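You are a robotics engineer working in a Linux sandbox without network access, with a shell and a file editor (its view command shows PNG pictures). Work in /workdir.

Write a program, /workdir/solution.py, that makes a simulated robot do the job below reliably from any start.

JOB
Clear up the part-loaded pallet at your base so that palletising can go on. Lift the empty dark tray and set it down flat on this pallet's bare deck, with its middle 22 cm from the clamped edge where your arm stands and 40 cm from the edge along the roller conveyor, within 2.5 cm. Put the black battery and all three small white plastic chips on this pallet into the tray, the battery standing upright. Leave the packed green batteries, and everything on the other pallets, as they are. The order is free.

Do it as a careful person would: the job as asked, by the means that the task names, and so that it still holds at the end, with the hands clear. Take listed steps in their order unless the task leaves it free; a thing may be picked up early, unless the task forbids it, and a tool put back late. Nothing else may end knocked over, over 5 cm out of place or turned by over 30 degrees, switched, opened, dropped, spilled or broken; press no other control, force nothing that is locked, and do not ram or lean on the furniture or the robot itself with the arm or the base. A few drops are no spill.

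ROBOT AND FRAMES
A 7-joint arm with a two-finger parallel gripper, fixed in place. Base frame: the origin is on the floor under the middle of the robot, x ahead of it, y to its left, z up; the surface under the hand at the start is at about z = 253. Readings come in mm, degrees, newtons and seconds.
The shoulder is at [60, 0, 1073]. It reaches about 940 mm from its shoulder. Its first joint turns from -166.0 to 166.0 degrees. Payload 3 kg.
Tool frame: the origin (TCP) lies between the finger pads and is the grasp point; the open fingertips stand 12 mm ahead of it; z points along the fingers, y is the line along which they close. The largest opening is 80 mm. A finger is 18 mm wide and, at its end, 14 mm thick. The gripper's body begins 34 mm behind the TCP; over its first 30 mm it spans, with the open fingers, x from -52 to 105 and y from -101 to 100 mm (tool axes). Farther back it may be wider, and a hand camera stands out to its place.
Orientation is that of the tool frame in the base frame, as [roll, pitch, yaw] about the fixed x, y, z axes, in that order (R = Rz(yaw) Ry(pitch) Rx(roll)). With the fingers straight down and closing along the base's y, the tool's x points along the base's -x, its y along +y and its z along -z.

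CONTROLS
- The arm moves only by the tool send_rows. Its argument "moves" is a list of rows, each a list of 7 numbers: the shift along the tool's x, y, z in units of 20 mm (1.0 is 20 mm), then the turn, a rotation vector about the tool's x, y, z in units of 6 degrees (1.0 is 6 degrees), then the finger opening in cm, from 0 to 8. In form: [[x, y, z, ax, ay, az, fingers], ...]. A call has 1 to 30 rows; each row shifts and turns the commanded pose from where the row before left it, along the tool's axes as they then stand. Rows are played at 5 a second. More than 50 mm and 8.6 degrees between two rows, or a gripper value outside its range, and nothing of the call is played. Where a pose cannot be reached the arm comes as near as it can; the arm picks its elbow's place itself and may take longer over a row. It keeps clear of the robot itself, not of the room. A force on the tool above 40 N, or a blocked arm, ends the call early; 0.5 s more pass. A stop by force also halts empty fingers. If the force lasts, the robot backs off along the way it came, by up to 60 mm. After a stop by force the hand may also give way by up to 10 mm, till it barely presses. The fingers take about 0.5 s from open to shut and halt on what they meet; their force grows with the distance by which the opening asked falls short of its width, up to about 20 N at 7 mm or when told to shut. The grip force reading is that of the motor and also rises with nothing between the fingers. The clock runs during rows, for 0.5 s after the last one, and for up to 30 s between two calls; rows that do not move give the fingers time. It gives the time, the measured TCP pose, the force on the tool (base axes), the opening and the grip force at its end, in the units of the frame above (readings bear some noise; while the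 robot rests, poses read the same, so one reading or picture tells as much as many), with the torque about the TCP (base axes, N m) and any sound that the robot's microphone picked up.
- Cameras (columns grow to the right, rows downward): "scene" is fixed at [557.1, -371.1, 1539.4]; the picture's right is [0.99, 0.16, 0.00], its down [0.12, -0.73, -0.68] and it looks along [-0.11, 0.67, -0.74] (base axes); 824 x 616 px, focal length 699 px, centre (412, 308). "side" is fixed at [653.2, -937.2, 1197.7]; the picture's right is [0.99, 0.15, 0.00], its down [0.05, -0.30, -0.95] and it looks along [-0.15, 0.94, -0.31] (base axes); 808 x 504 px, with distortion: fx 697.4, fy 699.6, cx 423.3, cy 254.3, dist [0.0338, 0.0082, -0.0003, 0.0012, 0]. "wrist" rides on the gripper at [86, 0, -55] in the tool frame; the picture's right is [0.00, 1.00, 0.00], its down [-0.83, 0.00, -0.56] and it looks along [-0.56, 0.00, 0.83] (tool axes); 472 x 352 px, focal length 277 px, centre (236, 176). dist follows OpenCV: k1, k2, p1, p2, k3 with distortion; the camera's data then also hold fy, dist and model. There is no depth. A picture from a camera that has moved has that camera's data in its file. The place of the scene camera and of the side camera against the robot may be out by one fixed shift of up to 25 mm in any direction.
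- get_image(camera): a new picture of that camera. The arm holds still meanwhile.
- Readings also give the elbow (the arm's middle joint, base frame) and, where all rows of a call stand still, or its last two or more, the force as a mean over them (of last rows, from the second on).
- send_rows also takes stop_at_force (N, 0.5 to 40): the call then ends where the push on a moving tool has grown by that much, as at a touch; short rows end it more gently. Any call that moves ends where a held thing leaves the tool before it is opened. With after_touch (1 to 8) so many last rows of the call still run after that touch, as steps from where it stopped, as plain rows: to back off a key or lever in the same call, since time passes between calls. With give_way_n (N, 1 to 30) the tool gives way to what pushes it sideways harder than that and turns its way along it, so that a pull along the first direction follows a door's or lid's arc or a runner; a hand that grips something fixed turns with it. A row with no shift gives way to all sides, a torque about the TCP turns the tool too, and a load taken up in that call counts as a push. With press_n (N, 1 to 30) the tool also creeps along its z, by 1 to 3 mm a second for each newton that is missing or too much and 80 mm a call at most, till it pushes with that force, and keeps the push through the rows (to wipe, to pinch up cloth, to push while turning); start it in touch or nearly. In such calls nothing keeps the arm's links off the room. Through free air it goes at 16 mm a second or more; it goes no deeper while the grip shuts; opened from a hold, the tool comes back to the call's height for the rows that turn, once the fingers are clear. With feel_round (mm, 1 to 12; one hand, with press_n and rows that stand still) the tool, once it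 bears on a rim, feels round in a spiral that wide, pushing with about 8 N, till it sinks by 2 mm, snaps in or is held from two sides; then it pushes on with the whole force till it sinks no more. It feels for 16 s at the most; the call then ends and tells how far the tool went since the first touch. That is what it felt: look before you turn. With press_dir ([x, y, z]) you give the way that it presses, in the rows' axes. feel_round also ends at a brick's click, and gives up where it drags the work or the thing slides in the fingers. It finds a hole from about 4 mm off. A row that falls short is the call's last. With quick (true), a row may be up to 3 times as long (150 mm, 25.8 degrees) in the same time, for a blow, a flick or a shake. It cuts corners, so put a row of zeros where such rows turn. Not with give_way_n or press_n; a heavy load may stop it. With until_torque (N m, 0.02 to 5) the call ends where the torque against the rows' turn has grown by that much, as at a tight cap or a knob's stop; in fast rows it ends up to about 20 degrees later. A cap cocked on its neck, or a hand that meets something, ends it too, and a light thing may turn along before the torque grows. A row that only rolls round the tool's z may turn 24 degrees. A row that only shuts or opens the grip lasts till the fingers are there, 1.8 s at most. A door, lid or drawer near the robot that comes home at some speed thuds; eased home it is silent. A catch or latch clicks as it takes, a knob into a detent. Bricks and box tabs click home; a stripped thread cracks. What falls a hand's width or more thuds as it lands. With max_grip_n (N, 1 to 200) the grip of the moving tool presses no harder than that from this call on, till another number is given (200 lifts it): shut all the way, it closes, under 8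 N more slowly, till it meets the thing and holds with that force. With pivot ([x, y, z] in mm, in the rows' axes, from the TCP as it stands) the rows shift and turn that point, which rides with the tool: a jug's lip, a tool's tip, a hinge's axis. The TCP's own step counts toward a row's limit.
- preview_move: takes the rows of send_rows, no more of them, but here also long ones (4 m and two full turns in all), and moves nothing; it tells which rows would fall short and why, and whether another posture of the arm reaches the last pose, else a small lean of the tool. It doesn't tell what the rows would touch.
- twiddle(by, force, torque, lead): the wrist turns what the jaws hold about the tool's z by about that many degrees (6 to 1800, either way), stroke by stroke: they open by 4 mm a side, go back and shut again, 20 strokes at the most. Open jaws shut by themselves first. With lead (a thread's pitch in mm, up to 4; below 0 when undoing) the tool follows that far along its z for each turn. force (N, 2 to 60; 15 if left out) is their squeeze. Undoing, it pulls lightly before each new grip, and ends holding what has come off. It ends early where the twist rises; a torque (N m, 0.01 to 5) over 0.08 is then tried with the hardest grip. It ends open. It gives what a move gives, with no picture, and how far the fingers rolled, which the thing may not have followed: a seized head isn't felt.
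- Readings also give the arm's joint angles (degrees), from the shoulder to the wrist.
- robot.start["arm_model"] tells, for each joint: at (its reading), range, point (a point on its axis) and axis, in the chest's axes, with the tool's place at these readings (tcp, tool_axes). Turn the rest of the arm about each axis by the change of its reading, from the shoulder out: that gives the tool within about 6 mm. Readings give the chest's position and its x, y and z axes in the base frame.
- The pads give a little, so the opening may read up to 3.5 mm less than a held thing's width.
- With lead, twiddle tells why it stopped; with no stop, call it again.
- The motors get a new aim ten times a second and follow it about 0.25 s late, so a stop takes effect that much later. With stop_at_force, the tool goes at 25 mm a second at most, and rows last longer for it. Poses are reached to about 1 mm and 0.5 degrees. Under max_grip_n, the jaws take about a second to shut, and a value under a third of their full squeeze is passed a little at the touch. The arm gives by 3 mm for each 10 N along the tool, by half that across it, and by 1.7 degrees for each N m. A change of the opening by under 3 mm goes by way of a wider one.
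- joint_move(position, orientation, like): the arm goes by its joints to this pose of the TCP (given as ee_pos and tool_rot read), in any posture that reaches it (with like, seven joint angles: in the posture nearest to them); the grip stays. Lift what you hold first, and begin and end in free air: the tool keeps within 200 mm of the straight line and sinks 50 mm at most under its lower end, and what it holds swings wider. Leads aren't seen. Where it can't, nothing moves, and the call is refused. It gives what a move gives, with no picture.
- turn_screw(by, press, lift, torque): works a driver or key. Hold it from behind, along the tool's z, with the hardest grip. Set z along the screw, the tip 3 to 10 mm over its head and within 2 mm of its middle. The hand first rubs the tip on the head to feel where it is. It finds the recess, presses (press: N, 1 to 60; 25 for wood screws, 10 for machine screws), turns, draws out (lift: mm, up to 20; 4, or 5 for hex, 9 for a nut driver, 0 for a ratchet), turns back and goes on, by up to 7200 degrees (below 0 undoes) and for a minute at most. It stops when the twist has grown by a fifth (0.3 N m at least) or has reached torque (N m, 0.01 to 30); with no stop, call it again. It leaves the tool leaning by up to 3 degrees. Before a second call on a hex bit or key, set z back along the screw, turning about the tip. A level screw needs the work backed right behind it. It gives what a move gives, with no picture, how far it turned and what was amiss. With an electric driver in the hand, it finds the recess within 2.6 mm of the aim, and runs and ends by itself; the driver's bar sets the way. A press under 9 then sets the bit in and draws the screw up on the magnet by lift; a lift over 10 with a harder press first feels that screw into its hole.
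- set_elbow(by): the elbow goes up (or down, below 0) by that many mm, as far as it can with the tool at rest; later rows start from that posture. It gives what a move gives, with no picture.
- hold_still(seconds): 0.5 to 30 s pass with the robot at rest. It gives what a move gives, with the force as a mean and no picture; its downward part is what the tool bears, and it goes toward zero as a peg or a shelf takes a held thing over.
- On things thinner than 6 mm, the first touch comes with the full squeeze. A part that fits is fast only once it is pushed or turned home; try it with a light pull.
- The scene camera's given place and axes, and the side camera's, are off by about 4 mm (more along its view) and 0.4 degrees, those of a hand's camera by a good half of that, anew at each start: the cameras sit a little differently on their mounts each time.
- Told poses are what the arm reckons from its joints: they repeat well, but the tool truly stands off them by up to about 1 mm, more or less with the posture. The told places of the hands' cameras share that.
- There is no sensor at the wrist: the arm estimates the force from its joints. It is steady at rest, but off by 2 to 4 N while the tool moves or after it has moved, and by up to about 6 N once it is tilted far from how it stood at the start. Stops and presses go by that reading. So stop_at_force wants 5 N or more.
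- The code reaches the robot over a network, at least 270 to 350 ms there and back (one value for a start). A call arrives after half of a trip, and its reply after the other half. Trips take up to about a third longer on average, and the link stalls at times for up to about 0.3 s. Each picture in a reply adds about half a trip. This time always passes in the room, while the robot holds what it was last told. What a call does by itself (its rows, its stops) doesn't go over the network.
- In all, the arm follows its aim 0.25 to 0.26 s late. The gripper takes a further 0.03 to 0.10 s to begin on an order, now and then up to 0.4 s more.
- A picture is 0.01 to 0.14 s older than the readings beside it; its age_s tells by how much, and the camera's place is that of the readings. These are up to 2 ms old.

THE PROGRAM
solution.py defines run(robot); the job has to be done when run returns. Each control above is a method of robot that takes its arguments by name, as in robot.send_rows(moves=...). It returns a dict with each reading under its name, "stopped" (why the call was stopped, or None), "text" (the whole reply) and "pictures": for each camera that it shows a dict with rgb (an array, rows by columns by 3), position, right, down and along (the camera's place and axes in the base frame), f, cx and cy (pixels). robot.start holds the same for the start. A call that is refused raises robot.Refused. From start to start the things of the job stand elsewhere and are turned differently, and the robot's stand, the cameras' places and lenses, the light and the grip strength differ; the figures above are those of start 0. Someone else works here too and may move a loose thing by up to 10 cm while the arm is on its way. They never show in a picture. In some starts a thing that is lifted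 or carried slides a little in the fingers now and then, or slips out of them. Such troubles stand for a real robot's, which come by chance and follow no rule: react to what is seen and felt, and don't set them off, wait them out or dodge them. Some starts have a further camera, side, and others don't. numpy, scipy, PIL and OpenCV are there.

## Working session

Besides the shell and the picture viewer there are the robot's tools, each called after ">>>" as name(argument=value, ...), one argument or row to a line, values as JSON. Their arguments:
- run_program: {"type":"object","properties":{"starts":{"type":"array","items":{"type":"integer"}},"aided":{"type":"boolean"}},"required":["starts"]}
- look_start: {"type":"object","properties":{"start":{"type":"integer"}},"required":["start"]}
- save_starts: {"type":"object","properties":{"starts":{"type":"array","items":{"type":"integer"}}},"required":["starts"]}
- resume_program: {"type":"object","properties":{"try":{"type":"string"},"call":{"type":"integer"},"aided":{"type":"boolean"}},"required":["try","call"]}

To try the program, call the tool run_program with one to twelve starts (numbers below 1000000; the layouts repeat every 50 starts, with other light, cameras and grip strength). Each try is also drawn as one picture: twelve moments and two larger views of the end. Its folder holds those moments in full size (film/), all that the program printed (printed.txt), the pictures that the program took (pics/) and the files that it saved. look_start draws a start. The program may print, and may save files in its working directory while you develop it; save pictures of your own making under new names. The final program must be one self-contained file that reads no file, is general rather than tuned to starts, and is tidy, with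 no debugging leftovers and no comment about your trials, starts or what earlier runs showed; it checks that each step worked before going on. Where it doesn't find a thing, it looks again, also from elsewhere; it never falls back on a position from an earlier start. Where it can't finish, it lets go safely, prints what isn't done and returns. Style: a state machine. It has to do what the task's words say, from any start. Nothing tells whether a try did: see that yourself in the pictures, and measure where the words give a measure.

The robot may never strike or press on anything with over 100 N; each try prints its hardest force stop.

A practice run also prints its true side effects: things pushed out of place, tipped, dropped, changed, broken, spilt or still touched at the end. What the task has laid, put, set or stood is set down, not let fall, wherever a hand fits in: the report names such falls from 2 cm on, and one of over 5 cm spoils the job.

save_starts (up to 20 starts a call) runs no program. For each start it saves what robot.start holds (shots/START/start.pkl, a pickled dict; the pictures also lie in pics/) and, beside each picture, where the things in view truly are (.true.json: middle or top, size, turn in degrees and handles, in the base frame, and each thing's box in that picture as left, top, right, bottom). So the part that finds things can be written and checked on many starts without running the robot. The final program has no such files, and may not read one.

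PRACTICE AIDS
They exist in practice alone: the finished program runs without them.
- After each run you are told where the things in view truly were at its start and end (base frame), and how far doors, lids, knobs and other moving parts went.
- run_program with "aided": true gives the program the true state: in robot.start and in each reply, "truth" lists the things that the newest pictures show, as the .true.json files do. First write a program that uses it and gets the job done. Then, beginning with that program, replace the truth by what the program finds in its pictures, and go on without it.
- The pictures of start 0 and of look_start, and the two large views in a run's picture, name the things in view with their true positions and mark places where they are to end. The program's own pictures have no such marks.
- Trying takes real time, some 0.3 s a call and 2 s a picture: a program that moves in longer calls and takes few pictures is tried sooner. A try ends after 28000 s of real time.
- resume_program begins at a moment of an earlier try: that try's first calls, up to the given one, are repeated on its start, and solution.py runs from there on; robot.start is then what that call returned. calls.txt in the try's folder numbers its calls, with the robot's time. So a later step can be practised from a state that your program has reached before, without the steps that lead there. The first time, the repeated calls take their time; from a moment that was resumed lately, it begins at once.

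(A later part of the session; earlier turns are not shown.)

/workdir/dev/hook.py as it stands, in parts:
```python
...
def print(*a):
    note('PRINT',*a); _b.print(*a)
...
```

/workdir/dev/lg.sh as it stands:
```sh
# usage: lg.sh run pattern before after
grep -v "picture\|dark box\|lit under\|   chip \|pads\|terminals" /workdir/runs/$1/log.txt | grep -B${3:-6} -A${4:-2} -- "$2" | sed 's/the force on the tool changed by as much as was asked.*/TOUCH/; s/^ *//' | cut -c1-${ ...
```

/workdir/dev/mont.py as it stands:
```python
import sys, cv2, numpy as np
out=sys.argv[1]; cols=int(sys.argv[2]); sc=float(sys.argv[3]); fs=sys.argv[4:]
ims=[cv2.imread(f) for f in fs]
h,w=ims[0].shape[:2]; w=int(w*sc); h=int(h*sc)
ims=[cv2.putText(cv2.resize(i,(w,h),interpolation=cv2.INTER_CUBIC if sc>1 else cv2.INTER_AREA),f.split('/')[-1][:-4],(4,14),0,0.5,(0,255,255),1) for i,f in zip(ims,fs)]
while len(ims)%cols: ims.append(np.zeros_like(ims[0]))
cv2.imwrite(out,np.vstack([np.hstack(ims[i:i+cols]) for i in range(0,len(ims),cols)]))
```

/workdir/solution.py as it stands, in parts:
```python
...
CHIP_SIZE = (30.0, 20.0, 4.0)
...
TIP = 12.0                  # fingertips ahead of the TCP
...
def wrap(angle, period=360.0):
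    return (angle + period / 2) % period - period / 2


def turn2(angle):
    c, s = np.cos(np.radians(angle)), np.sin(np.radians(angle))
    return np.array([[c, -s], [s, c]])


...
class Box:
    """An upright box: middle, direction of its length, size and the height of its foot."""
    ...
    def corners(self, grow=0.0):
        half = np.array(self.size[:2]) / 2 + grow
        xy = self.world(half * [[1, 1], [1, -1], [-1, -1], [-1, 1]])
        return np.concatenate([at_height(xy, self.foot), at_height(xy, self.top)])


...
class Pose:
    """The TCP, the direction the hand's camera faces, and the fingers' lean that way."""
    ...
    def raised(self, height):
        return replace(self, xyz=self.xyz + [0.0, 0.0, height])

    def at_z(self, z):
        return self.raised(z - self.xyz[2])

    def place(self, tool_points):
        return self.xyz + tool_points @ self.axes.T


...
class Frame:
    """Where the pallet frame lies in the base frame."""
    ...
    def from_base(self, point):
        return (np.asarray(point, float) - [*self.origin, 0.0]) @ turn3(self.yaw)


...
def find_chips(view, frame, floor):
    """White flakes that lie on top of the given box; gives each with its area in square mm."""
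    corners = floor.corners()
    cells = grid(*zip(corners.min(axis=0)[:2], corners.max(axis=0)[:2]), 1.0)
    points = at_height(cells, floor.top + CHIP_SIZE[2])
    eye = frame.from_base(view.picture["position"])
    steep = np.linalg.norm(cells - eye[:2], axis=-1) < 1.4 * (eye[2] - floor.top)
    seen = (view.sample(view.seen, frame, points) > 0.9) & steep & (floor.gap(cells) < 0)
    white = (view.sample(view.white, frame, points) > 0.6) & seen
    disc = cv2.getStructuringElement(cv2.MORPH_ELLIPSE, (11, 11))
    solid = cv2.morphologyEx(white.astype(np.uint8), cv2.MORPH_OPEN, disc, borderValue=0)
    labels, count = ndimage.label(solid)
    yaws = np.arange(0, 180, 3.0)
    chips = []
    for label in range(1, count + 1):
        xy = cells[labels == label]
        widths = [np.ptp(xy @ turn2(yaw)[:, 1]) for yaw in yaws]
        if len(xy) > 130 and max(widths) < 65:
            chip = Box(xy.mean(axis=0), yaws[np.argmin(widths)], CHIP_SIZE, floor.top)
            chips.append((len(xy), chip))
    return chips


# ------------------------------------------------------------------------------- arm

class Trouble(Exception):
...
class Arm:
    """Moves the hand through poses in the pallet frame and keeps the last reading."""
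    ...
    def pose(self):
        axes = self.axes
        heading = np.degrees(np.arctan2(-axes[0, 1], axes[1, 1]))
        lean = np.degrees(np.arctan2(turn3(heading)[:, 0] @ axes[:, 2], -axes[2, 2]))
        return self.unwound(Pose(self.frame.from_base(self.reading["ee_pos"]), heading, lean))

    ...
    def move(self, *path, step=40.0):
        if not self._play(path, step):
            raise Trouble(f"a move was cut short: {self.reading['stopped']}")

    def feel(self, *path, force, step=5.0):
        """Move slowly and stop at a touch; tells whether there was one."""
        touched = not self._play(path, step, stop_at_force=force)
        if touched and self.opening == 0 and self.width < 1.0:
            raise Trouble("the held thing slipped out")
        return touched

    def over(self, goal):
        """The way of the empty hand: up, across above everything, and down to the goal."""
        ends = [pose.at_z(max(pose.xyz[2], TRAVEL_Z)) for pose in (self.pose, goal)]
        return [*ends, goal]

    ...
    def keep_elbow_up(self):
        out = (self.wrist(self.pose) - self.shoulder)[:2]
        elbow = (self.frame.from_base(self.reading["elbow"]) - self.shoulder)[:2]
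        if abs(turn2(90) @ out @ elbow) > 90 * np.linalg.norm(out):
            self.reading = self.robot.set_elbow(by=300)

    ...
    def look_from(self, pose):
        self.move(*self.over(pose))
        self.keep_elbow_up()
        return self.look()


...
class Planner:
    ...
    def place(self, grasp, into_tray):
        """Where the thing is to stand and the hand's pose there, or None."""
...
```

>>> run_program(
  starts=[0,2,6,10],
  aided=true,
)

```text
start 0: the program ran to its end; ended at 387 s after 165 calls; force stops 0; side effects: none; picture: runs/013_start0/film.png
truly, at the start (base frame, mm): dark tray middle [679.0, 537.0, 730.0], turned -45.0 degrees; near left pallet top [441.0, 252.0, 620.0], turned -45.0 degrees; plastic chip middle [274.0, 209.0, 622.0], turned 5.0 degrees; plastic chip middle [614.0, 54.0, 622.0], turned -145.0 degrees; plastic chip middle [104.0, 605.0, 622.0], turned 151.0 degrees; battery middle [277.0, 304.0, 667.0], turned -38.0 degrees; light green battery middle [566.0, 484.0, 662.0], turned -45.0 degrees; light green battery middle [647.0, 403.0, 662.0], turned -45.0 degrees
truly, at the end (base frame, mm): dark tray middle [530.0, 209.0, 645.0], turned -45.0 degrees; near left pallet top [441.0, 252.0, 620.0], turned -45.0 degrees; plastic chip middle [585.0, 39.0, 626.0], turned -20.0 degrees; plastic chip middle [629.0, 84.0, 626.0], turned 149.0 degrees; plastic chip middle [375.0, 280.0, 626.0], turned 128.0 degrees; battery middle [533.0, 210.0, 671.0], turned -38.0 degrees
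truly, parts that move: pallet clamp slides from 0 (shut) to 45 (open) mm: -0.2 at the start, -0.2 to -0.2 on the way, -0.2 at the end
The tray is in its place and holds the battery and all the chips.
troubles 0 t 386.1

start 2: the program ran to its end; ended at 426 s after 179 calls; force stops 0; side effects: none; picture: runs/013_start2/film.png
truly, at the start (base frame, mm): dark tray middle [714.0, 573.0, 730.0], turned -45.0 degrees; near left pallet top [477.0, 287.0, 620.0], turned -45.0 degrees; plastic chip middle [372.0, 372.0, 622.0], turned -94.0 degrees; plastic chip middle [501.0, 190.0, 622.0], turned 161.0 degrees; plastic chip middle [178.0, 574.0, 622.0], turned -33.0 degrees; battery middle [109.0, 518.0, 667.0], turned 171.0 degrees
truly, at the end (base frame, mm): dark tray middle [564.0, 241.0, 645.0], turned -45.0 degrees; near left pallet top [477.0, 287.0, 620.0], turned -45.0 degrees; plastic chip middle [394.0, 298.0, 626.0], turned -48.0 degrees; plastic chip middle [621.0, 73.0, 626.0], turned 162.0 degrees; plastic chip middle [493.0, 399.0, 626.0], turned 133.0 degrees; battery middle [563.0, 242.0, 671.0], turned 169.0 degrees
truly, parts that move: pallet clamp slides from 0 (shut) to 45 (open) mm: -0.2 at the start, -0.2 to -0.2 on the way, -0.2 at the end
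GRIP: the fingers missed it
GRIP: the fingers missed it
The tray is in its place and holds the battery and all the chips.
troubles 2 t 425.4

start 6: the program ran to its end; ended at 417 s after 178 calls; force stops 0; side effects: none; picture: runs/013_start6/film.png
truly, at the start (base frame, mm): dark tray middle [679.0, 538.0, 730.0], turned -45.0 degrees; near left pallet top [441.0, 252.0, 620.0], turned -45.0 degrees; plastic chip middle [501.0, 292.0, 622.0], turned -145.0 degrees; plastic chip middle [484.0, 19.0, 622.0], turned -136.0 degrees; plastic chip middle [257.0, 635.0, 622.0], turned -38.0 degrees; battery middle [286.0, 291.0, 667.0], turned 73.0 degrees
truly, at the end (base frame, mm): dark tray middle [530.0, 209.0, 645.0], turned -45.0 degrees; near left pallet top [441.0, 252.0, 620.0], turned -45.0 degrees; plastic chip middle [499.0, 382.0, 626.0], turned -97.0 degrees; plastic chip middle [589.0, 43.0, 626.0], turned 155.0 degrees; plastic chip middle [403.0, 307.0, 626.0], turned 30.0 degrees; battery middle [532.0, 214.0, 671.0], turned 72.0 degrees
truly, parts that move: pallet clamp slides from 0 (shut) to 45 (open) mm: -0.2 at the start, -0.2 to -0.2 on the way, -0.2 at the end
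CARRY: a move was cut short: stopped in row 9: the held thing left the tool; the commanded pose is now the measured one
The tray is in its place and holds the battery and all the chips.
troubles 1 t 416.1

start 10: the program ran to its end; ended at 416 s after 175 calls; force stops 0; side effects: none; picture: runs/013_start10/film.png
truly, at the start (base frame, mm): dark tray middle [714.0, 502.0, 730.0], turned -45.0 degrees; near left pallet top [477.0, 216.0, 620.0], turned -45.0 degrees; plastic chip middle [563.0, 308.0, 622.0], turned 135.0 degrees; plastic chip middle [655.0, 131.0, 622.0], turned 165.0 degrees; plastic chip middle [342.0, 498.0, 622.0], turned -134.0 degrees; battery middle [195.0, 291.0, 667.0], turned -100.0 degrees; light green battery middle [520.0, 529.0, 662.0], turned -45.0 degrees; light green battery middle [440.0, 611.0, 662.0], turned -45.0 degrees; light green battery middle [602.0, 449.0, 662.0], turned -45.0 degrees; light green battery middle [571.0, 579.0, 662.0], turned -45.0 degrees; light green battery middle [491.0, 660.0, 662.0], turned -45.0 degrees
truly, at the end (base frame, mm): dark tray middle [563.0, 169.0, 645.0], turned -45.0 degrees; near left pallet top [477.0, 216.0, 620.0], turned -45.0 degrees; plastic chip middle [460.0, 293.0, 626.0], turned -30.0 degrees; plastic chip middle [665.0, 37.0, 626.0], turned 166.0 degrees; plastic chip middle [507.0, 334.0, 626.0], turned 159.0 degrees; battery middle [569.0, 158.0, 671.0], turned -56.0 degrees
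truly, parts that move: pallet clamp slides from 0 (shut) to 45 (open) mm: -0.2 at the start, -0.2 to -0.2 on the way, -0.2 at the end
GRIP: the fingers missed it
APPROACH: it no longer lies where it was seen
The tray is in its place and holds the battery and all the chips.
troubles 2 t 415.2
```

```bash
cd /workdir && sh dev/lg.sh 013_start2 "PRINT" 12 3; echo ------; sh dev/lg.sh 013_start6 "PRINT" 10 6; echo -----; sh dev/lg.sh 013_start10 "PRINT" 12 3
```

```text
TRUE dark tray [560.  520.3 730. ] -90 tilt 0 tcp [ 169.  760. 1060.] w 80.10
TRUE plastic chip [176.1 620.  622. ] -139 tilt 0 tcp [ 169.  760. 1060.] w 80.10
TRUE plastic chip [138.6 400.1 622. ] 116 tilt 0 tcp [ 169.  760. 1060.] w 80.10
TRUE plastic chip [181.7 900.  622. ] -78 tilt 0 tcp [ 169.  760. 1060.] w 80.10
TRUE battery [ 93.4 909.2 667. ] 126 tilt 0 tcp [ 169.  760. 1060.] w 80.10
== survey call 4 t=7.9 Pose([ 170.5  288.2 1060.6] h-0 l-24) w 80.10 F [2.3, -1.5, 0.3] q [ 21  16  -4  96 -10  89 -26]
== choose call 12 t=20.0 Pose([ 400.1  529.5 1019.5] h-0 l-8) w 80.10 F [-1.1, -2.7, 0.8] q [37 38  6 69 -4 81 -2]
== approach call 13 t=20.0 Pose([ 400.1  529.5 1019.5] h-0 l-8) w 80.10 F [-1.1, -2.7, 0.8] q [37 38  6 69 -4 81 -2]
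errand Box([178.2 630.3] 45 z620) Pose([178.2 630.3 632. ] h45 l0) room 46.00 -> Box([180. 730.] 45 z620) Pose([180. 730. 634.] h45 l0)
== grip call 15 t=27.2 Pose([178.5 630.2 701.3] h45 l0) w 44.10 F [1.9, -2.1, -0.8] q [ 42  38   5 133 -19  10 -26]
TRUE plastic chip [117.2 592.8 622. ] -141 tilt 0 tcp [177. 630. 638.] w 44.10
# 18 send_rows [178.1 629.4 632.3] F [0.1, -1.5, 0.4] w 44.10 stopped in row 9: TOUCH
PRINT GRIP: the fingers missed it
== recover call 19 t=38.7 Pose([177.4 629.4 632.4] h45 l1) w 0.00 F [1.3, -0.5, 0.5] q [ 44  49   2 127 -20   4 -24]
== survey call 21 t=43.8 Pose([178.1 629.9 800. ] h45 l1) w 30.00 F [2.4, -0.2, 0.8] q [ 34  22  14 139 -14  20 -30]
== choose call 29 t=56.9 Pose([ 401.1  530.1 1018.9] h-0 l-8) w 80.10 F [0.8, -2.9, 0.0] q [37 39  6 68 -5 82 -2]
--
TRUE plastic chip [139.8 560.2 688. ] -94 tilt 1 tcp [140. 561. 699.] w 16.50
== set_down call 116 t=262.2 Pose([140.3 561.3 698.9] h81 l-0) w 16.50 F [0.9, 0.1, 0.1] q [ 18  38  14 136 -53  11 -44]
TRUE plastic chip [139.8 560.2 630. ] -94 tilt 1 tcp [140. 561. 640.] w 16.50
TRUE plastic chip [139.8 560.2 626. ] -93 tilt 0 tcp [140. 561. 640.] w 43.50
== survey call 119 t=270.4 Pose([138.9 561.1 680.1] h81 l-0) w 43.50 F [1.1, -4.2, -1.9] q [ 21  41  12 134 -56  10 -42]
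== choose call 125 t=281.4 Pose([ 169.7  280.  1060.3] h-0 l-24) w 79.50 F [3.2, 0.2, 0.2] q [ -3  18  23  95 -17  90 -22]
== approach call 126 t=281.4 Pose([ 169.7  280.  1060.3] h-0 l-24) w 79.50 F [3.2, 0.2, 0.2] q [ -3  18  23  95 -17  90 -22]
errand Box([182.8 910.4] 99 z620) Pose([181.1 911.4 634.2] h149 l18) room 4.69 -> Box([239.8 561.2] 54 z623) Pose([239.3 563.2 643.2] h104 l18)
# 128 set_elbow [180.  910.7 704.5] F [1.5, -3.2, -0.6] w 43.50 None []
== grip call 129 t=293.9 Pose([180.  910.7 704.5] h149 l18) w 43.50 F [1.5, -3.2, -0.6] q [  67   48    9  107   15   36 -133]
# 132 send_rows [181.3 910.2 634.3] F [-0.2, -0.5, 2.8] w 43.50 stopped in row 9: TOUCH
TRUE plastic chip [148.5 932.9 622. ] 44 tilt 0 tcp [181. 910. 634.] w 0.00
PRINT GRIP: the fingers missed it
== recover call 133 t=306.1 Pose([181.2 910.3 634.3] h149 l18) w 0.00 F [0.1, -0.9, 2.1] q [  67   58    9  100   15   32 -134]
== survey call 135 t=311.1 Pose([180.3 910.9 800.2] h149 l18) w 30.00 F [0.4, -1.2, -0.5] q [  66   35   10  112   14   44 -131]
== choose call 143 t=332.4 Pose([290.9 899.6 960.2] h-0 l-34) w 79.80 F [1.2, -1.6, -0.8] q [ 72  58  -8  44  19 110  22]
--
errand Box([150.2 935.4] 36 z620) Pose([150.2 935.4 632. ] h36 l0) room 46.00 -> Box([279.8 561.4] 81 z623) Pose([279.8 561.4 641. ] h81 l0)
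== grip call 164 t=386.9 Pose([150.  936.1 701.6] h36 l-0) w 44.10 F [2.4, -1.8, 1.1] q [ 76  44   6 116 -12  20  10]
# 167 send_rows [148.5 933.4 632.3] F [0.5, -0.2, 1.3] w 44.10 stopped in row 10: TOUCH
TRUE plastic chip [149.2 932.2 622. ] 44 tilt 0 tcp [148. 933. 632.] w 16.50
== carry call 168 t=398.6 Pose([147.9 933.4 632.3] h36 l0) w 16.50 F [1.3, -1.2, 0.4] q [ 77  55   4 110 -13  15  10]
TRUE plastic chip [149.2 932.2 636. ] 43 tilt 1 tcp [148. 933. 646.] w 16.50
TRUE plastic chip [280.5 560.6 685. ] 89 tilt 0 tcp [280. 562. 696.] w 16.50
== set_down call 170 t=406.4 Pose([280.2 561.8 695.7] h81 l0) w 16.50 F [1.2, -2.1, 1.4] q [ 24  49  16 111 -30  25 -63]
TRUE plastic chip [281.2 561.3 630. ] 89 tilt 1 tcp [281. 562. 641.] w 16.50
TRUE plastic chip [281.2 561.3 626. ] 88 tilt 0 tcp [281. 562. 641.] w 44.40
== survey call 173 t=414.5 Pose([280.  561.8 680.3] h81 l0) w 44.40 F [1.7, -2.7, 0.4] q [ 25  51  16 110 -31  24 -62]
== choose call 179 t=425.4 Pose([ 169.2  279.4 1059.4] h0 l-24) w 80.10 F [1.1, -1.3, 1.1] q [ 12  17   5  95 -13  89 -25]
PRINT The tray is in its place and holds the battery and all the chips.
------
== survey call 121 t=284.7 Pose([321.6 542.7 681.4] h30 l0) w 43.50 F [1.4, -0.6, -1.2] q [ 42  48  -1 113   2  19 -36]
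== choose call 127 t=294.8 Pose([ 170.6  279.7 1059.6] h-0 l-24) w 79.40 F [1.7, 0.2, -0.8] q [ 36  11 -23 106  -9  85 -30]
== approach call 128 t=294.8 Pose([ 170.6  279.7 1059.6] h-0 l-24) w 79.40 F [1.7, 0.2, -0.8] q [ 36  11 -23 106  -9  85 -30]
errand Box([104.3 752.2] 26 z620) Pose([104.3 752.2 688. ] h26 l0) room 47.34 -> Box([222.1 400.7] 26 z623) Pose([222.1 400.7 691. ] h26 l0)
== grip call 130 t=302.0 Pose([103.  751.7 772.2] h26 l-0) w 79.40 F [2.0, -0.3, -1.0] q [ 67  18   2 154  -5   8   2]
TRUE battery [101.2 751.6 667. ] 26 tilt 0 tcp [100. 752. 688.] w 65.10
== carry call 133 t=309.9 Pose([100.2 751.8 688.5] h26 l0) w 65.10 F [-1.3, 0.7, -0.9] q [ 69  35   0 148  -5  -4   3]
TRUE battery [100.5 752.3 712. ] 26 tilt 1 tcp [100. 753. 733.] w 65.10
TRUE battery [126.5 713.3 667. ] 26 tilt 0 tcp [134. 653. 783.] w 0.00
# 135 send_rows [134.5 652.6 783.3] F [0.5, 0.7, -1.7] w 0.00 stopped in row 9: the held thing left the tool; the commanded pose is now the measured one []
PRINT CARRY: a move was cut short: stopped in row 9: the held thing left the tool; the commanded pose is now the measured one
== recover call 135 t=315.0 Pose([134.5 652.6 783.3] h26 l0) w 0.00 F [0.5, 0.7, -1.7] q [ 49  16   4 154  -6   9 -12]
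== survey call 137 t=318.1 Pose([134.7 653.  800.4] h26 l0) w 30.00 F [1.4, -0.3, -1.2] q [ 48  12   6 155  -5  12 -13]
== choose call 143 t=327.2 Pose([ 170.3  280.2 1060.5] h0 l-24) w 79.90 F [2.4, -0.2, -0.7] q [ 25  10 -11 106 -11  85 -29]
== approach call 144 t=327.2 Pose([ 170.3  280.2 1060.5] h0 l-24) w 79.90 F [2.4, -0.2, -0.7] q [ 25  10 -11 106 -11  85 -29]
errand Box([126.9 716.9] 26 z620) Pose([126.9 716.9 688. ] h26 l0) room 43.56 -> Box([221.7 400.9] 26 z623) Pose([221.7 400.9 691. ] h26 l0)
== grip call 146 t=334.4 Pose([126.3 718.1 774. ] h26 l0) w 79.90 F [1.6, 0.0, -2.0] q [ 58  18   4 152  -9   9   0]
--
# 166 send_rows [329.8 896.6 632.6] F [1.4, 0.4, 0.0] w 44.00 stopped in row 10: TOUCH
TRUE plastic chip [328.8 894.1 622. ] -83 tilt 0 tcp [330. 896. 633.] w 29.20
== carry call 167 t=389.7 Pose([330.1 896.4 632.6] h20 l0) w 29.20 F [1.4, 0.9, -0.8] q [ 60  66  14  86 -25  31  22]
TRUE plastic chip [328.1 893.4 636. ] -83 tilt 0 tcp [329. 896. 646.] w 29.20
TRUE plastic chip [202.2 557.4 689. ] -15 tilt 1 tcp [202. 560. 700.] w 29.20
== set_down call 169 t=397.0 Pose([202.3 560.2 699.6] h87 l-0) w 29.20 F [0.9, -0.7, -1.2] q [ 16  39  17 134 -53  14 -50]
TRUE plastic chip [200.1 556.7 631. ] -15 tilt 1 tcp [200. 560. 642.] w 29.20
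TRUE plastic chip [199.4 557.4 626. ] -15 tilt 0 tcp [200. 560. 642.] w 44.00
== survey call 172 t=405.4 Pose([199.9 560.4 681.5] h88 l-0) w 44.00 F [1.5, -0.7, -0.6] q [ 18  42  14 132 -56  12 -49]
== choose call 178 t=416.1 Pose([ 169.8  280.3 1059.8] h-0 l-24) w 79.90 F [2.0, 0.6, 0.2] q [ -7  10  22 106 -15  86 -25]
PRINT The tray is in its place and holds the battery and all the chips.
-----
TRUE dark tray [569.8 570.1 730. ] -90 tilt 0 tcp [ 170.  760. 1060.] w 80.00
TRUE plastic chip [325.9 539.7 622. ] 90 tilt 0 tcp [ 170.  760. 1060.] w 80.00
TRUE plastic chip [265.8 349.5 622. ] 120 tilt 0 tcp [ 170.  760. 1060.] w 80.00
TRUE plastic chip [304.  830.3 622. ] -179 tilt 0 tcp [ 170.  760. 1060.] w 80.00
TRUE battery [ 53.7 787.9 667. ] -145 tilt 0 tcp [ 170.  760. 1060.] w 80.00
== survey call 4 t=7.0 Pose([ 159.8  245.6 1060.9] h-0 l-24) w 80.00 F [2.4, 2.2, -3.3] q [ 27  18 -24  96  -8  86 -40]
== choose call 12 t=18.8 Pose([ 398.7  528.5 1019.7] h-0 l-8) w 80.00 F [1.5, 1.8, -1.4] q [ 41  28  -7  86   2  74 -11]
== approach call 13 t=18.8 Pose([ 398.7  528.5 1019.7] h-0 l-8) w 80.00 F [1.5, 1.8, -1.4] q [ 41  28  -7  86   2  74 -11]
errand Box([312.9 499.3] 90 z620) Pose([312.9 499.3 632. ] h30 l0) room 9.65 -> Box([260. 710.] 0 z620) Pose([260. 710. 634.] h-60 l0)
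== grip call 15 t=25.0 Pose([314.  499.  701.6] h30 l0) w 44.00 F [2.0, 0.9, -0.2] q [ 32  45  -1 113   2  21 -46]
# 18 send_rows [316.9 500.7 632.5] F [0.4, 1.7, 0.4] w 43.90 stopped in row 11: TOUCH
TRUE plastic chip [345.6 512.7 622. ] 14 tilt 0 tcp [317. 501. 633.] w 0.00
PRINT GRIP: the fingers missed it
== recover call 19 t=37.6 Pose([316.9 500.7 632.6] h30 l-0) w 0.00 F [0.4, 0.9, -0.7] q [ 32  56  -1 106   2  18 -45]
== survey call 21 t=42.6 Pose([316.7 500.8 799.3] h30 l-0) w 30.00 F [2.2, 2.4, -1.7] q [ 32  32   0 118   0  30 -44]
== choose call 29 t=55.7 Pose([ 399.2  531.1 1019.7] h0 l-8) w 80.00 F [2.7, 0.9, -1.4] q [ 44  28 -10  86   3  74 -12]
--
# 153 send_rows [294.  793.  632.4] F [1.2, 1.8, -0.3] w 44.00 stopped in row 12: TOUCH
TRUE plastic chip [295.5 793.4 622. ] -179 tilt 0 tcp [294. 793. 632.] w 17.00
== carry call 154 t=364.3 Pose([294.3 792.8 632.5] h-0 l0) w 17.00 F [1.3, 1.8, -0.8] q [ 78  56 -14 109  38  19 -10]
TRUE plastic chip [294.1 793.4 636. ] -179 tilt 1 tcp [293. 793. 647.] w 16.90
TRUE plastic chip [297.5 560.8 688. ] 114 tilt 0 tcp [297. 562. 698.] w 16.90
== set_down call 156 t=369.8 Pose([297.  561.8 698.5] h-68 l0) w 16.90 F [1.0, 0.9, -1.2] q [ 70  50 -29 116  52  28  25]
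TRUE plastic chip [296.8 562.9 630. ] 114 tilt 0 tcp [296. 564. 640.] w 16.90
TRUE plastic chip [296.8 562.9 626. ] 114 tilt 0 tcp [296. 564. 640.] w 43.90
== survey call 159 t=378.2 Pose([295.3 564.2 680.4] h-67 l0) w 43.90 F [0.1, 1.3, -0.7] q [ 69  52 -27 114  53  26  24]
== choose call 165 t=388.2 Pose([ 170.5  280.5 1058.8] h0 l-24) w 79.90 F [2.4, 1.3, -2.5] q [ 60  25 -59 100   4  85 -46]
== approach call 166 t=388.2 Pose([ 170.5  280.5 1058.8] h0 l-24) w 79.90 F [2.4, 1.3, -2.5] q [ 60  25 -59 100   4  85 -46]
errand Box([390.2 985.8] 0 z620) Pose([390.6 985.6 634.9] h160 l-30) room 10.69 -> Box([176.5 562.7] 135 z623) Pose([176.3 563.2 643.9] h-65 l-30)
PRINT APPROACH: it no longer lies where it was seen
== recover call 168 t=399.9 Pose([391.  986.7 706.1] h160 l-30) w 43.90 F [0.3, 1.1, -1.3] q [ 90  62 -19  87 -29  18 -95]
== survey call 169 t=403.0 Pose([391.1 985.5 799.2] h160 l-30) w 43.90 F [1.0, 0.5, -2.0] q [  90   50  -18   94  -28   22 -100]
== choose call 175 t=415.2 Pose([ 169.7  280.2 1059.7] h0 l-24) w 79.90 F [1.7, 1.4, -2.2] q [ 62  25 -61 100   5  84 -47]
PRINT The tray is in its place and holds the battery and all the chips.
```

View /workdir/runs/013_start10/film.png

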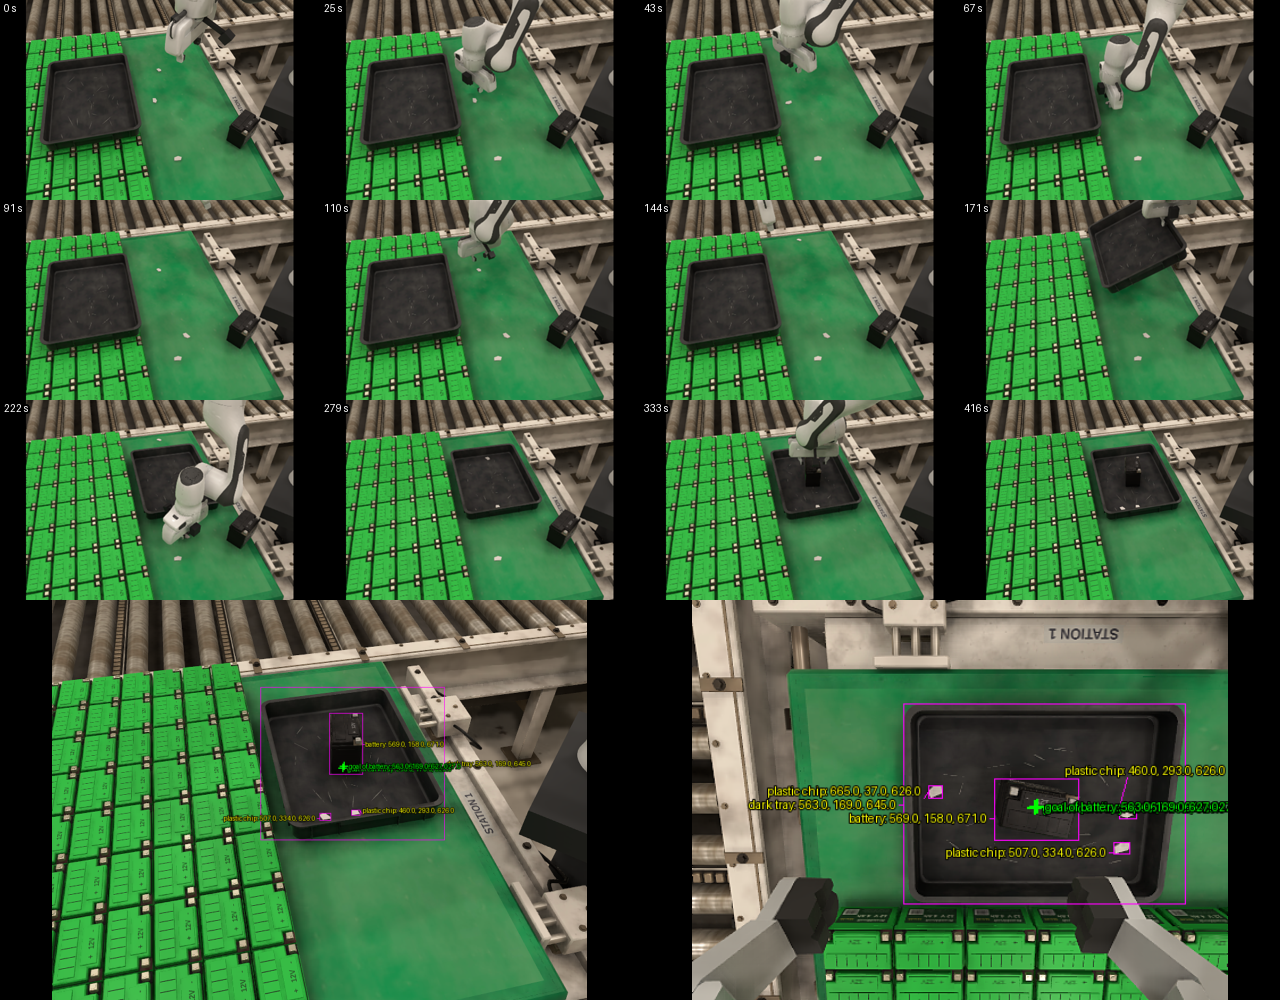

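```bash
cd /workdir && cat dev/x2.py; ls runs/013_start10/pics | tail -12; grep -n "chip " runs/013_start10/log.txt | grep -v TRUE | tail -22
```

```text
def note(*a): pass
_log=open('log.txt','w')
def L(*a): _log.write(' '.join(str(x) for x in a)+'\n'); _log.flush()
def run(robot):
    arm=Arm(robot); p=[t for t in robot.start['truth'] if t['name']=='near left pallet'][0]
    yaw=p['yaw']+90; arm.frame=f=Frame(np.array(p['top'][:2])-turn2(yaw)@[190,496],yaw)
    rng=np.random.default_rng(int(abs(robot.start['ee_pos'][0])))
    def chip(near,pic=False):
        r=robot.get_image(camera='wrist') if pic else arm.reading
        c=[(f.from_base(t['centre']),t['yaw']-yaw,t['tilt']) for t in r.get('truth',[]) if t['name']=='plastic chip']
        return min(c,key=lambda q:np.linalg.norm(q[0][:2]-near[:2])) if c else None
    def shut(o,n=4,**kw):
        arm.opening=o; arm.reading=robot.send_rows(moves=[[0,0,0,0,0,0,o/10]]*n,**kw)
    arm.look_from(Pose([170,520,1060],0,-24)); home=np.array([200,500.]); at=chip(home,True)[0]
    home=np.array([200,450.]); res={}
    for k in range(42):
        lean=(-37,-30,-20,-10,10,18,0)[k%7]; off=rng.choice([0,0,15,-15,30,-30,45,-45]); lat=rng.uniform(-3,3,2)
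        arm.opening=44
        if k==0: arm.move(*arm.over(Pose([at[0],at[1],700],0)))
        else: arm.move(arm.pose.at_z(690))
        c=chip(at,k==0)
        if c is None or c[0][2]<615 or np.linalg.norm(c[0][:2]-home)>190: L('lost',c); break
        at=c[0]; h=wrap(c[1]+off-30,180)+30
        g=Pose(np.zeros(3),h,lean); tips=g.place(np.array([[x,0.,TIP] for x in np.linspace(-9,9,19)])); lo=tips[:,2].min()
        g.xyz=np.array([*(at[:2]+lat-tips[tips[:,2]<lo+2,:2].mean(0)),620-lo])
        arm.move(g.raised(60)); arm.keep_elbow_up(); arm.move(g.raised(20)); arm.move(g.raised(5),step=8)
        t=arm.feel(g.raised(-5),force=6,step=1.0); st=str(arm.reading['stopped']); z0=arm.pose.xyz[2]-g.xyz[2]
        shut(0,max_grip_n=6); w=arm.width; z2=arm.pose.xyz[2]
        try: arm.move(arm.pose.raised(15),step=6)
        except Trouble as e: L('  ',e)
        c3=chip(at)
        L(k,'lean',lean,'off',off,'lat',(lat@turn2(h)).round(1),'z',round(z0,1),'limit' if 'limit' in st else '','w',w,arm.width,'chip',None if c3 is None else ((c3[0]-at).round(1),round(wrap(c3[1]-c[1])),c3[2]))
        if c3 is not None: at=c3[0]
        if arm.width>5:
            arm.move(Pose([*home,z2+15],arm.pose.heading,lean),step=20); arm.move(arm.pose.at_z(z2+1.5),step=6); at=np.array([*home,622])
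        shut(44,max_grip_n=200)
201_wrist.json
201_wrist.png
203_wrist.json
203_wrist.png
207_wrist.json
207_wrist.png
210_wrist.json
210_wrist.png
212_wrist.json
212_wrist.png
214_wrist.json
214_wrist.png
242:    chip 383 Box([292.5 792. ] 0 z620)
243:    chip 378 Box([389.3 985.4] 0 z620)
244:    chip 335 Box([195.8 237.8] 114 z623)
245:    chip 310 Box([196.4 239.4] 111 z623)
250:    chip 329 Box([293.8 792.6] 0 z620)
270:    chip 426 Box([231.1 563. ] 108 z623)
271:    chip 402 Box([230.3 560.8] 102 z623)
272:    chip 400 Box([293.  558.9] 108 z623)
273:    chip 400 Box([291.9 556.6] 108 z623)
274:    chip 397 Box([231.9 565. ] 99 z623)
275:    chip 384 Box([293.5 560.7] 108 z623)
276:    chip 344 Box([390.2 985.8] 0 z620)
277:    chip 335 Box([195.5 237.6] 111 z623)
278:    chip 316 Box([196.5 239.4] 111 z623)
295:    chip 405 Box([231.9 564.5] 96 z623)
296:    chip 400 Box([292.7 559.2] 108 z623)
297:    chip 395 Box([230.8 562.8] 96 z623)
298:    chip 388 Box([293.8 560.7] 108 z623)
299:    chip 383 Box([230.5 560.7] 108 z623)
300:    chip 383 Box([292.1 556.5] 108 z623)
301:    chip 338 Box([195.4 237.9] 114 z623)
302:    chip 322 Box([196.1 239.7] 111 z623)
```

```bash
cd /workdir && ls runs/013_start10/pics/*wrist.png | tail -8; python3 dev/mont.py /tmp/m.png 3 1.0 $(ls runs/013_start10/pics/*wrist.png | tail -7 | head -6)
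```

```text
runs/013_start10/pics/187_wrist.png
runs/013_start10/pics/199_wrist.png
runs/013_start10/pics/201_wrist.png
runs/013_start10/pics/203_wrist.png
runs/013_start10/pics/207_wrist.png
runs/013_start10/pics/210_wrist.png
runs/013_start10/pics/212_wrist.png
runs/013_start10/pics/214_wrist.png
```

View /tmp/m.png

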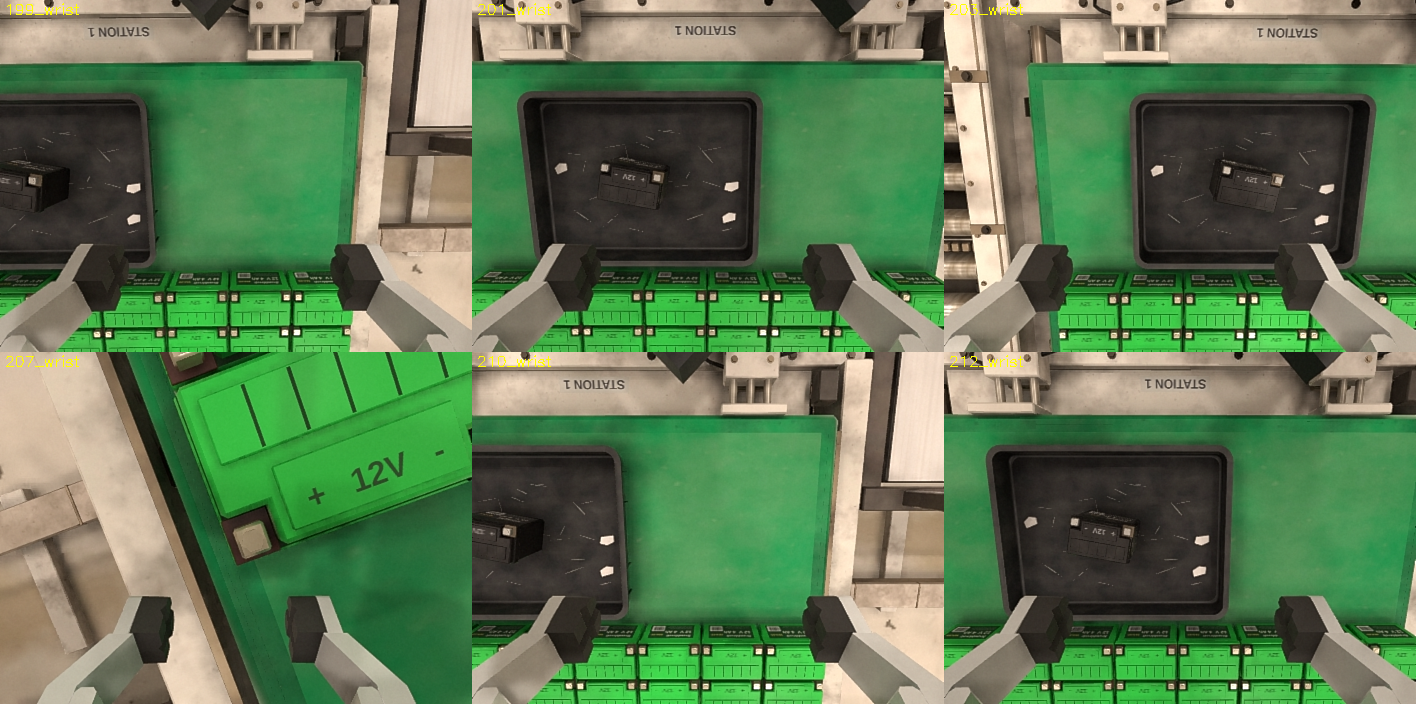

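```bash
cd /workdir && python3 - <<'E'
import sys; sys.path.insert(0,'dev'); from ed import *
cut(V,'    disc = cv2.getStructuringElement',None,'''    disc = cv2.getStructuringElement(cv2.MORPH_ELLIPSE, (11, 11))
    solid = cv2.morphologyEx(white.astype(np.uint8), cv2.MORPH_OPEN, disc, borderValue=0)
    labels, count = ndimage.label(solid)
    yaws = np.arange(0, 180, 3.0)
    chips = []
    for label in range(1, count + 1):
        blob = (labels == label).astype(np.uint8)
        ring = cv2.dilate(blob, disc, iterations=2) > cv2.dilate(blob, disc)
        xy = cells[blob > 0]
        widths = [np.ptp(xy @ turn2(yaw)[:, 1]) for yaw in yaws]
        note("  ring", (seen & ~white)[ring].mean(), len(xy))
        if len(xy) > 130 and max(widths) < 65 and (seen & ~white)[ring].mean() > 0.5:
            chip = Box(xy.mean(axis=0), yaws[np.argmin(widths)], CHIP_SIZE, floor.top)
            chips.append((len(xy), chip))
    return chips
''')
sub(V,'''    corners = floor.corners()
    cells''','''    corners = floor.corners(grow=12.0)
    cells''')
E
cat > dev/x3.py <<'E'
def note(*a): pass
_log=open('log.txt','w')
def L(*a): _log.write(' '.join(str(x) for x in a)+'\n'); _log.flush()
def run(robot):
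    arm=Arm(robot); p=[t for t in robot.start['truth'] if t['name']=='near left pallet'][0]
    yaw=p['yaw']+90; arm.frame=f=Frame(np.array(p['top'][:2])-turn2(yaw)@[190,496],yaw)
    rng=np.random.default_rng(int(abs(robot.start['ee_pos'][0])))
    def chip(near,pic=False):
        r=robot.get_image(camera='wrist') if pic else arm.reading
        c=[(f.from_base(t['centre']),t['yaw']-yaw,t['tilt']) for t in r.get('truth',[]) if t['name']=='plastic chip']
        return min(c,key=lambda q:np.linalg.norm(q[0][:2]-near[:2])) if c else None
    def shut(o,n=4,**kw):
        arm.opening=o; arm.reading=robot.send_rows(moves=[[0,0,0,0,0,0,o/10]]*n,**kw)
    arm.look_from(Pose([170,520,1060],0,-24)); home=np.array([200,500.]); at=chip(home,True)[0]
    home=np.array([200,450.]); res={}
    cases=[(0,60),(0,-60),(0,75),(0,90),(18,50),(-30,0),(-37,0),(-30,30),(-30,60)]
    for k in range(54):
        lean,off=cases[k%9]; lat=rng.uniform(-2.5,2.5,2); sq=(2,6,3.5)[(k//9+k)%3] if k else 6
        if k==0: lean,off=0,0
        arm.opening=44
        if k==0: arm.move(*arm.over(Pose([at[0],at[1],700],0)))
        else: arm.move(arm.pose.at_z(690))
        c=chip(at,k==0)
        if c is None or c[0][2]<615 or np.linalg.norm(c[0][:2]-home)>190: L('lost',c); break
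        at=c[0]; h=wrap(c[1]+off-30,180)+30
        g=Pose(np.zeros(3),h,lean); tips=g.place(np.array([[x,0.,TIP] for x in np.linspace(-9,9,19)])); lo=tips[:,2].min()
        g.xyz=np.array([*(at[:2]+lat-tips[tips[:,2]<lo+2,:2].mean(0)),620-lo])
        arm.move(g.raised(60)); arm.keep_elbow_up(); arm.move(g.raised(20)); arm.move(g.raised(5),step=8)
        t=arm.feel(g.raised(-5),force=6,step=1.0); st=str(arm.reading['stopped']); z0=arm.pose.xyz[2]-g.xyz[2]
        t0=arm.reading['clock']; shut(0,max_grip_n=sq); w=arm.width; z2=arm.pose.xyz[2]; dt=arm.reading['clock']-t0
        try: arm.move(arm.pose.raised(15),step=6)
        except Trouble as e: L('  ',e)
        c3=chip(at)
        L(k,'sq',sq,'lean',lean,'off',off,'lat',(lat@turn2(h)).round(1),'z',round(z0,1),'dt',round(dt,1),'w',w,arm.width,'chip',None if c3 is None else ((c3[0]-at).round(1),round(wrap(c3[1]-c[1])),c3[2]))
        if c3 is not None: at=c3[0]
        if arm.width>5 and at[2]>628:
            arm.move(Pose([*home,z2+15],arm.pose.heading,lean),step=20); arm.move(arm.pose.at_z(z2+1.5),step=6); at=np.array([*home,622])
        shut(44,max_grip_n=200)
E
cat src/[1-4]*.py dev/x3.py > solution.py
```

```text
(no output)
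```

>>> run_program(
  starts=[2,4,5],
  aided=true,
)

```text
start 2: the program ran to its end; ended at 956 s after 540 calls; force stops 1, the hardest at 40 N; side effects: none; picture: runs/014_start2/film.png
truly, at the start (base frame, mm): dark tray middle [714.0, 573.0, 730.0], turned -45.0 degrees; near left pallet top [477.0, 287.0, 620.0], turned -45.0 degrees; plastic chip middle [372.0, 372.0, 622.0], turned -94.0 degrees; plastic chip middle [501.0, 190.0, 622.0], turned 161.0 degrees; plastic chip middle [178.0, 574.0, 622.0], turned -33.0 degrees; battery middle [109.0, 518.0, 667.0], turned 171.0 degrees
truly, at the end (base frame, mm): dark tray middle [714.0, 573.0, 730.0], turned -45.0 degrees; near left pallet top [477.0, 287.0, 620.0], turned -45.0 degrees; plastic chip middle [372.0, 372.0, 622.0], turned -94.0 degrees; plastic chip middle [518.0, 261.0, 622.0], turned 84.0 degrees; plastic chip middle [178.0, 574.0, 622.0], turned -33.0 degrees; battery middle [109.0, 518.0, 667.0], turned 171.0 degrees; light green battery middle [682.0, 439.0, 662.0], turned -45.0 degrees; light green battery middle [763.0, 358.0, 662.0], turned -45.0 degrees; light green battery middle [601.0, 519.0, 662.0], turned -45.0 degrees; pallet middle [696.0, 507.0, 550.0], turned -45.0 degrees; light green battery middle [844.0, 277.0, 662.0], turned -45.0 degrees; light green battery middle [814.0, 407.0, 662.0], turned -45.0 degrees; pallet clamp middle [535.0, -73.0, 581.0], slid to -0.2 (shut 0.0, open 45.0); light green battery middle [520.0, 600.0, 662.0], turned -45.0 degrees; light green battery middle [895.0, 326.0, 662.0], turned -45.0 degrees; light green battery middle [571.0, 650.0, 662.0], turned -45.0 degrees
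truly, parts that move: pallet clamp slides from 0 (shut) to 45 (open) mm: -0.2 at the start, -0.2 to -0.2 on the way, -0.2 at the end

start 4: the program ran to its end; ended at 983 s after 551 calls; force stops 1, the hardest at 40 N; side effects: none; picture: runs/014_start4/film.png
truly, at the start (base frame, mm): dark tray middle [750.0, 467.0, 730.0], turned -45.0 degrees; near left pallet top [512.0, 181.0, 620.0], turned -45.0 degrees; plastic chip middle [495.0, 255.0, 622.0], turned 105.0 degrees; plastic chip middle [554.0, 186.0, 622.0], turned 45.0 degrees; plastic chip middle [276.0, 530.0, 622.0], turned 126.0 degrees; battery middle [203.0, 452.0, 667.0], turned -159.0 degrees; light green battery middle [637.0, 413.0, 662.0], turned -45.0 degrees; light green battery middle [556.0, 494.0, 662.0], turned -45.0 degrees
truly, at the end (base frame, mm): dark tray middle [750.0, 467.0, 730.0], turned -45.0 degrees; near left pallet top [512.0, 181.0, 620.0], turned -45.0 degrees; plastic chip middle [495.0, 255.0, 622.0], turned 105.0 degrees; plastic chip middle [552.0, 156.0, 622.0], turned 11.0 degrees; plastic chip middle [276.0, 530.0, 622.0], turned 126.0 degrees; battery middle [203.0, 452.0, 667.0], turned -159.0 degrees; light green battery middle [718.0, 332.0, 662.0], turned -45.0 degrees; light green battery middle [799.0, 251.0, 662.0], turned -45.0 degrees; light green battery middle [637.0, 413.0, 662.0], turned -45.0 degrees; pallet middle [731.0, 400.0, 550.0], turned -45.0 degrees; light green battery middle [880.0, 170.0, 662.0], turned -45.0 degrees; light green battery middle [850.0, 301.0, 662.0], turned -45.0 degrees; pallet clamp middle [571.0, -179.0, 581.0], slid to -0.2 (shut 0.0, open 45.0); light green battery middle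 [556.0, 494.0, 662.0], turned -45.0 degrees; light green battery middle [931.0, 219.0, 662.0], turned -45.0 degrees; light green battery middle [607.0, 544.0, 662.0], turned -45.0 degrees
truly, parts that move: pallet clamp slides from 0 (shut) to 45 (open) mm: -0.2 at the start, -0.2 to -0.2 on the way, -0.2 at the end

start 5: the program ran to its end; ended at 8 s after 5 calls; force stops 0; side effects: none; picture: runs/014_start5/film.png
truly, at the start (base frame, mm): dark tray middle [643.0, 573.0, 730.0], turned -45.0 degrees; near left pallet top [406.0, 287.0, 620.0], turned -45.0 degrees; plastic chip middle [106.0, 373.0, 622.0], turned -13.0 degrees; plastic chip middle [621.0, -4.0, 622.0], turned 34.0 degrees; plastic chip middle [44.0, 591.0, 622.0], turned 102.0 degrees; battery middle [93.0, 518.0, 667.0], turned 37.0 degrees
truly, at the end (base frame, mm): dark tray middle [643.0, 573.0, 730.0], turned -45.0 degrees; near left pallet top [406.0, 287.0, 620.0], turned -45.0 degrees; plastic chip middle [106.0, 373.0, 622.0], turned -13.0 degrees; plastic chip middle [621.0, -4.0, 622.0], turned 34.0 degrees; plastic chip middle [44.0, 591.0, 622.0], turned 102.0 degrees; battery middle [93.0, 518.0, 667.0], turned 37.0 degrees; pallet clamp middle [12.0, 380.0, 581.0], slid to -0.2 (shut 0.0, open 45.0); light green battery middle [369.0, 681.0, 662.0], turned -45.0 degrees; light green battery middle [450.0, 600.0, 662.0], turned -45.0 degrees; light green battery middle [288.0, 762.0, 662.0], turned -45.0 degrees
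truly, parts that move: pallet clamp slides from 0 (shut) to 45 (open) mm: -0.2 at the start, -0.2 to -0.2 on the way, -0.2 at the end
```

```bash
cd /workdir && cat runs/014*/log.txt | python3 -c "
import sys,re,collections,numpy as np
R=collections.defaultdict(list)
for l in sys.stdin:
    m=re.match(r'\d+ sq (\S+) lean (\S+) off (\S+) .* dt (\S+) w (\S+) (\S+) chip \(array\(\[(.*?)\]',l)
    if not m: print(l[:150].strip()); continue
    d=np.array([float(x) for x in m[7].split(',')])
    R[(int(m[2]),int(m[3]),float(m[1]))].append(('ok%.0f'%float(m[6]) if d[2]>6 else 'MISS%d(w%.0f)'%(np.hypot(*d[:2]),float(m[6]))))
for k in sorted(R): print(k,*R[k])
"; grep -h "sq 2 " runs/014_start2/log.txt | head -3
```

```text
lost (array([ 38.67914883, 768.94321754, 622.        ]), -58.0, 0)
(-37, 0, 2.0) ok17 ok16 ok17 ok16
(-37, 0, 3.5) ok16 ok17 ok16 ok17
(-37, 0, 6.0) MISS33(w0) MISS16(w0) ok17 ok16
(-30, 0, 2.0) ok16 ok17 ok17 ok16
(-30, 0, 3.5) ok17 ok17 ok17 ok16
(-30, 0, 6.0) ok16 ok17 ok15 ok16
(-30, 30, 2.0) MISS46(w0) MISS20(w0) ok14 MISS24(w0)
(-30, 30, 3.5) MISS30(w0) ok13 ok13 ok20
(-30, 30, 6.0) ok14 ok18 MISS42(w0) MISS19(w0)
(-30, 60, 2.0) ok23 ok22 ok23 ok22
(-30, 60, 3.5) ok22 ok22 ok22 ok23
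(-30, 60, 6.0) ok22 ok22 ok22 ok22
(0, -60, 2.0) ok26 ok26 ok26 ok26
(0, -60, 3.5) ok26 ok26 ok26 ok26
(0, -60, 6.0) ok26 ok26 ok26 ok26
(0, 0, 6.0) MISS75(w0) ok17
(0, 60, 2.0) ok22 ok23
(0, 60, 3.5) ok23 ok22 ok23 ok22
(0, 60, 6.0) ok22 ok22 ok22 ok23
(0, 75, 2.0) ok23 ok23 ok24 ok23
(0, 75, 3.5) ok23 ok23 ok23 ok23
(0, 75, 6.0) ok23 ok23 ok23 ok23
(0, 90, 2.0) ok25 ok26 ok25 MISS21(w0)
(0, 90, 3.5) ok25 ok25 ok25 ok25
(0, 90, 6.0) ok25 ok25 ok25 ok25
(18, 50, 2.0) ok23 ok23 ok23 ok23
(18, 50, 3.5) ok23 ok23 ok23 ok23
(18, 50, 6.0) ok23 ok22 ok23 ok23
3 sq 2 lean 0 off 90 lat [-0.8  0.6] z 0.5 dt 3.0 w 25.2 25.2 chip (array([-0.7, -0.7, 15. ]), 0, 0)
6 sq 2 lean -37 off 0 lat [-0.   2.3] z 0.0 dt 3.4 w 16.8 16.8 chip (array([-2.1, -0.7, 15. ]), 1, 0)
11 sq 2 lean 0 off 75 lat [1.9 0.4] z 0.4 dt 3.0 w 23.1 23.1 chip (array([-0.7,  0.7, 15. ]), 1, 0)
```

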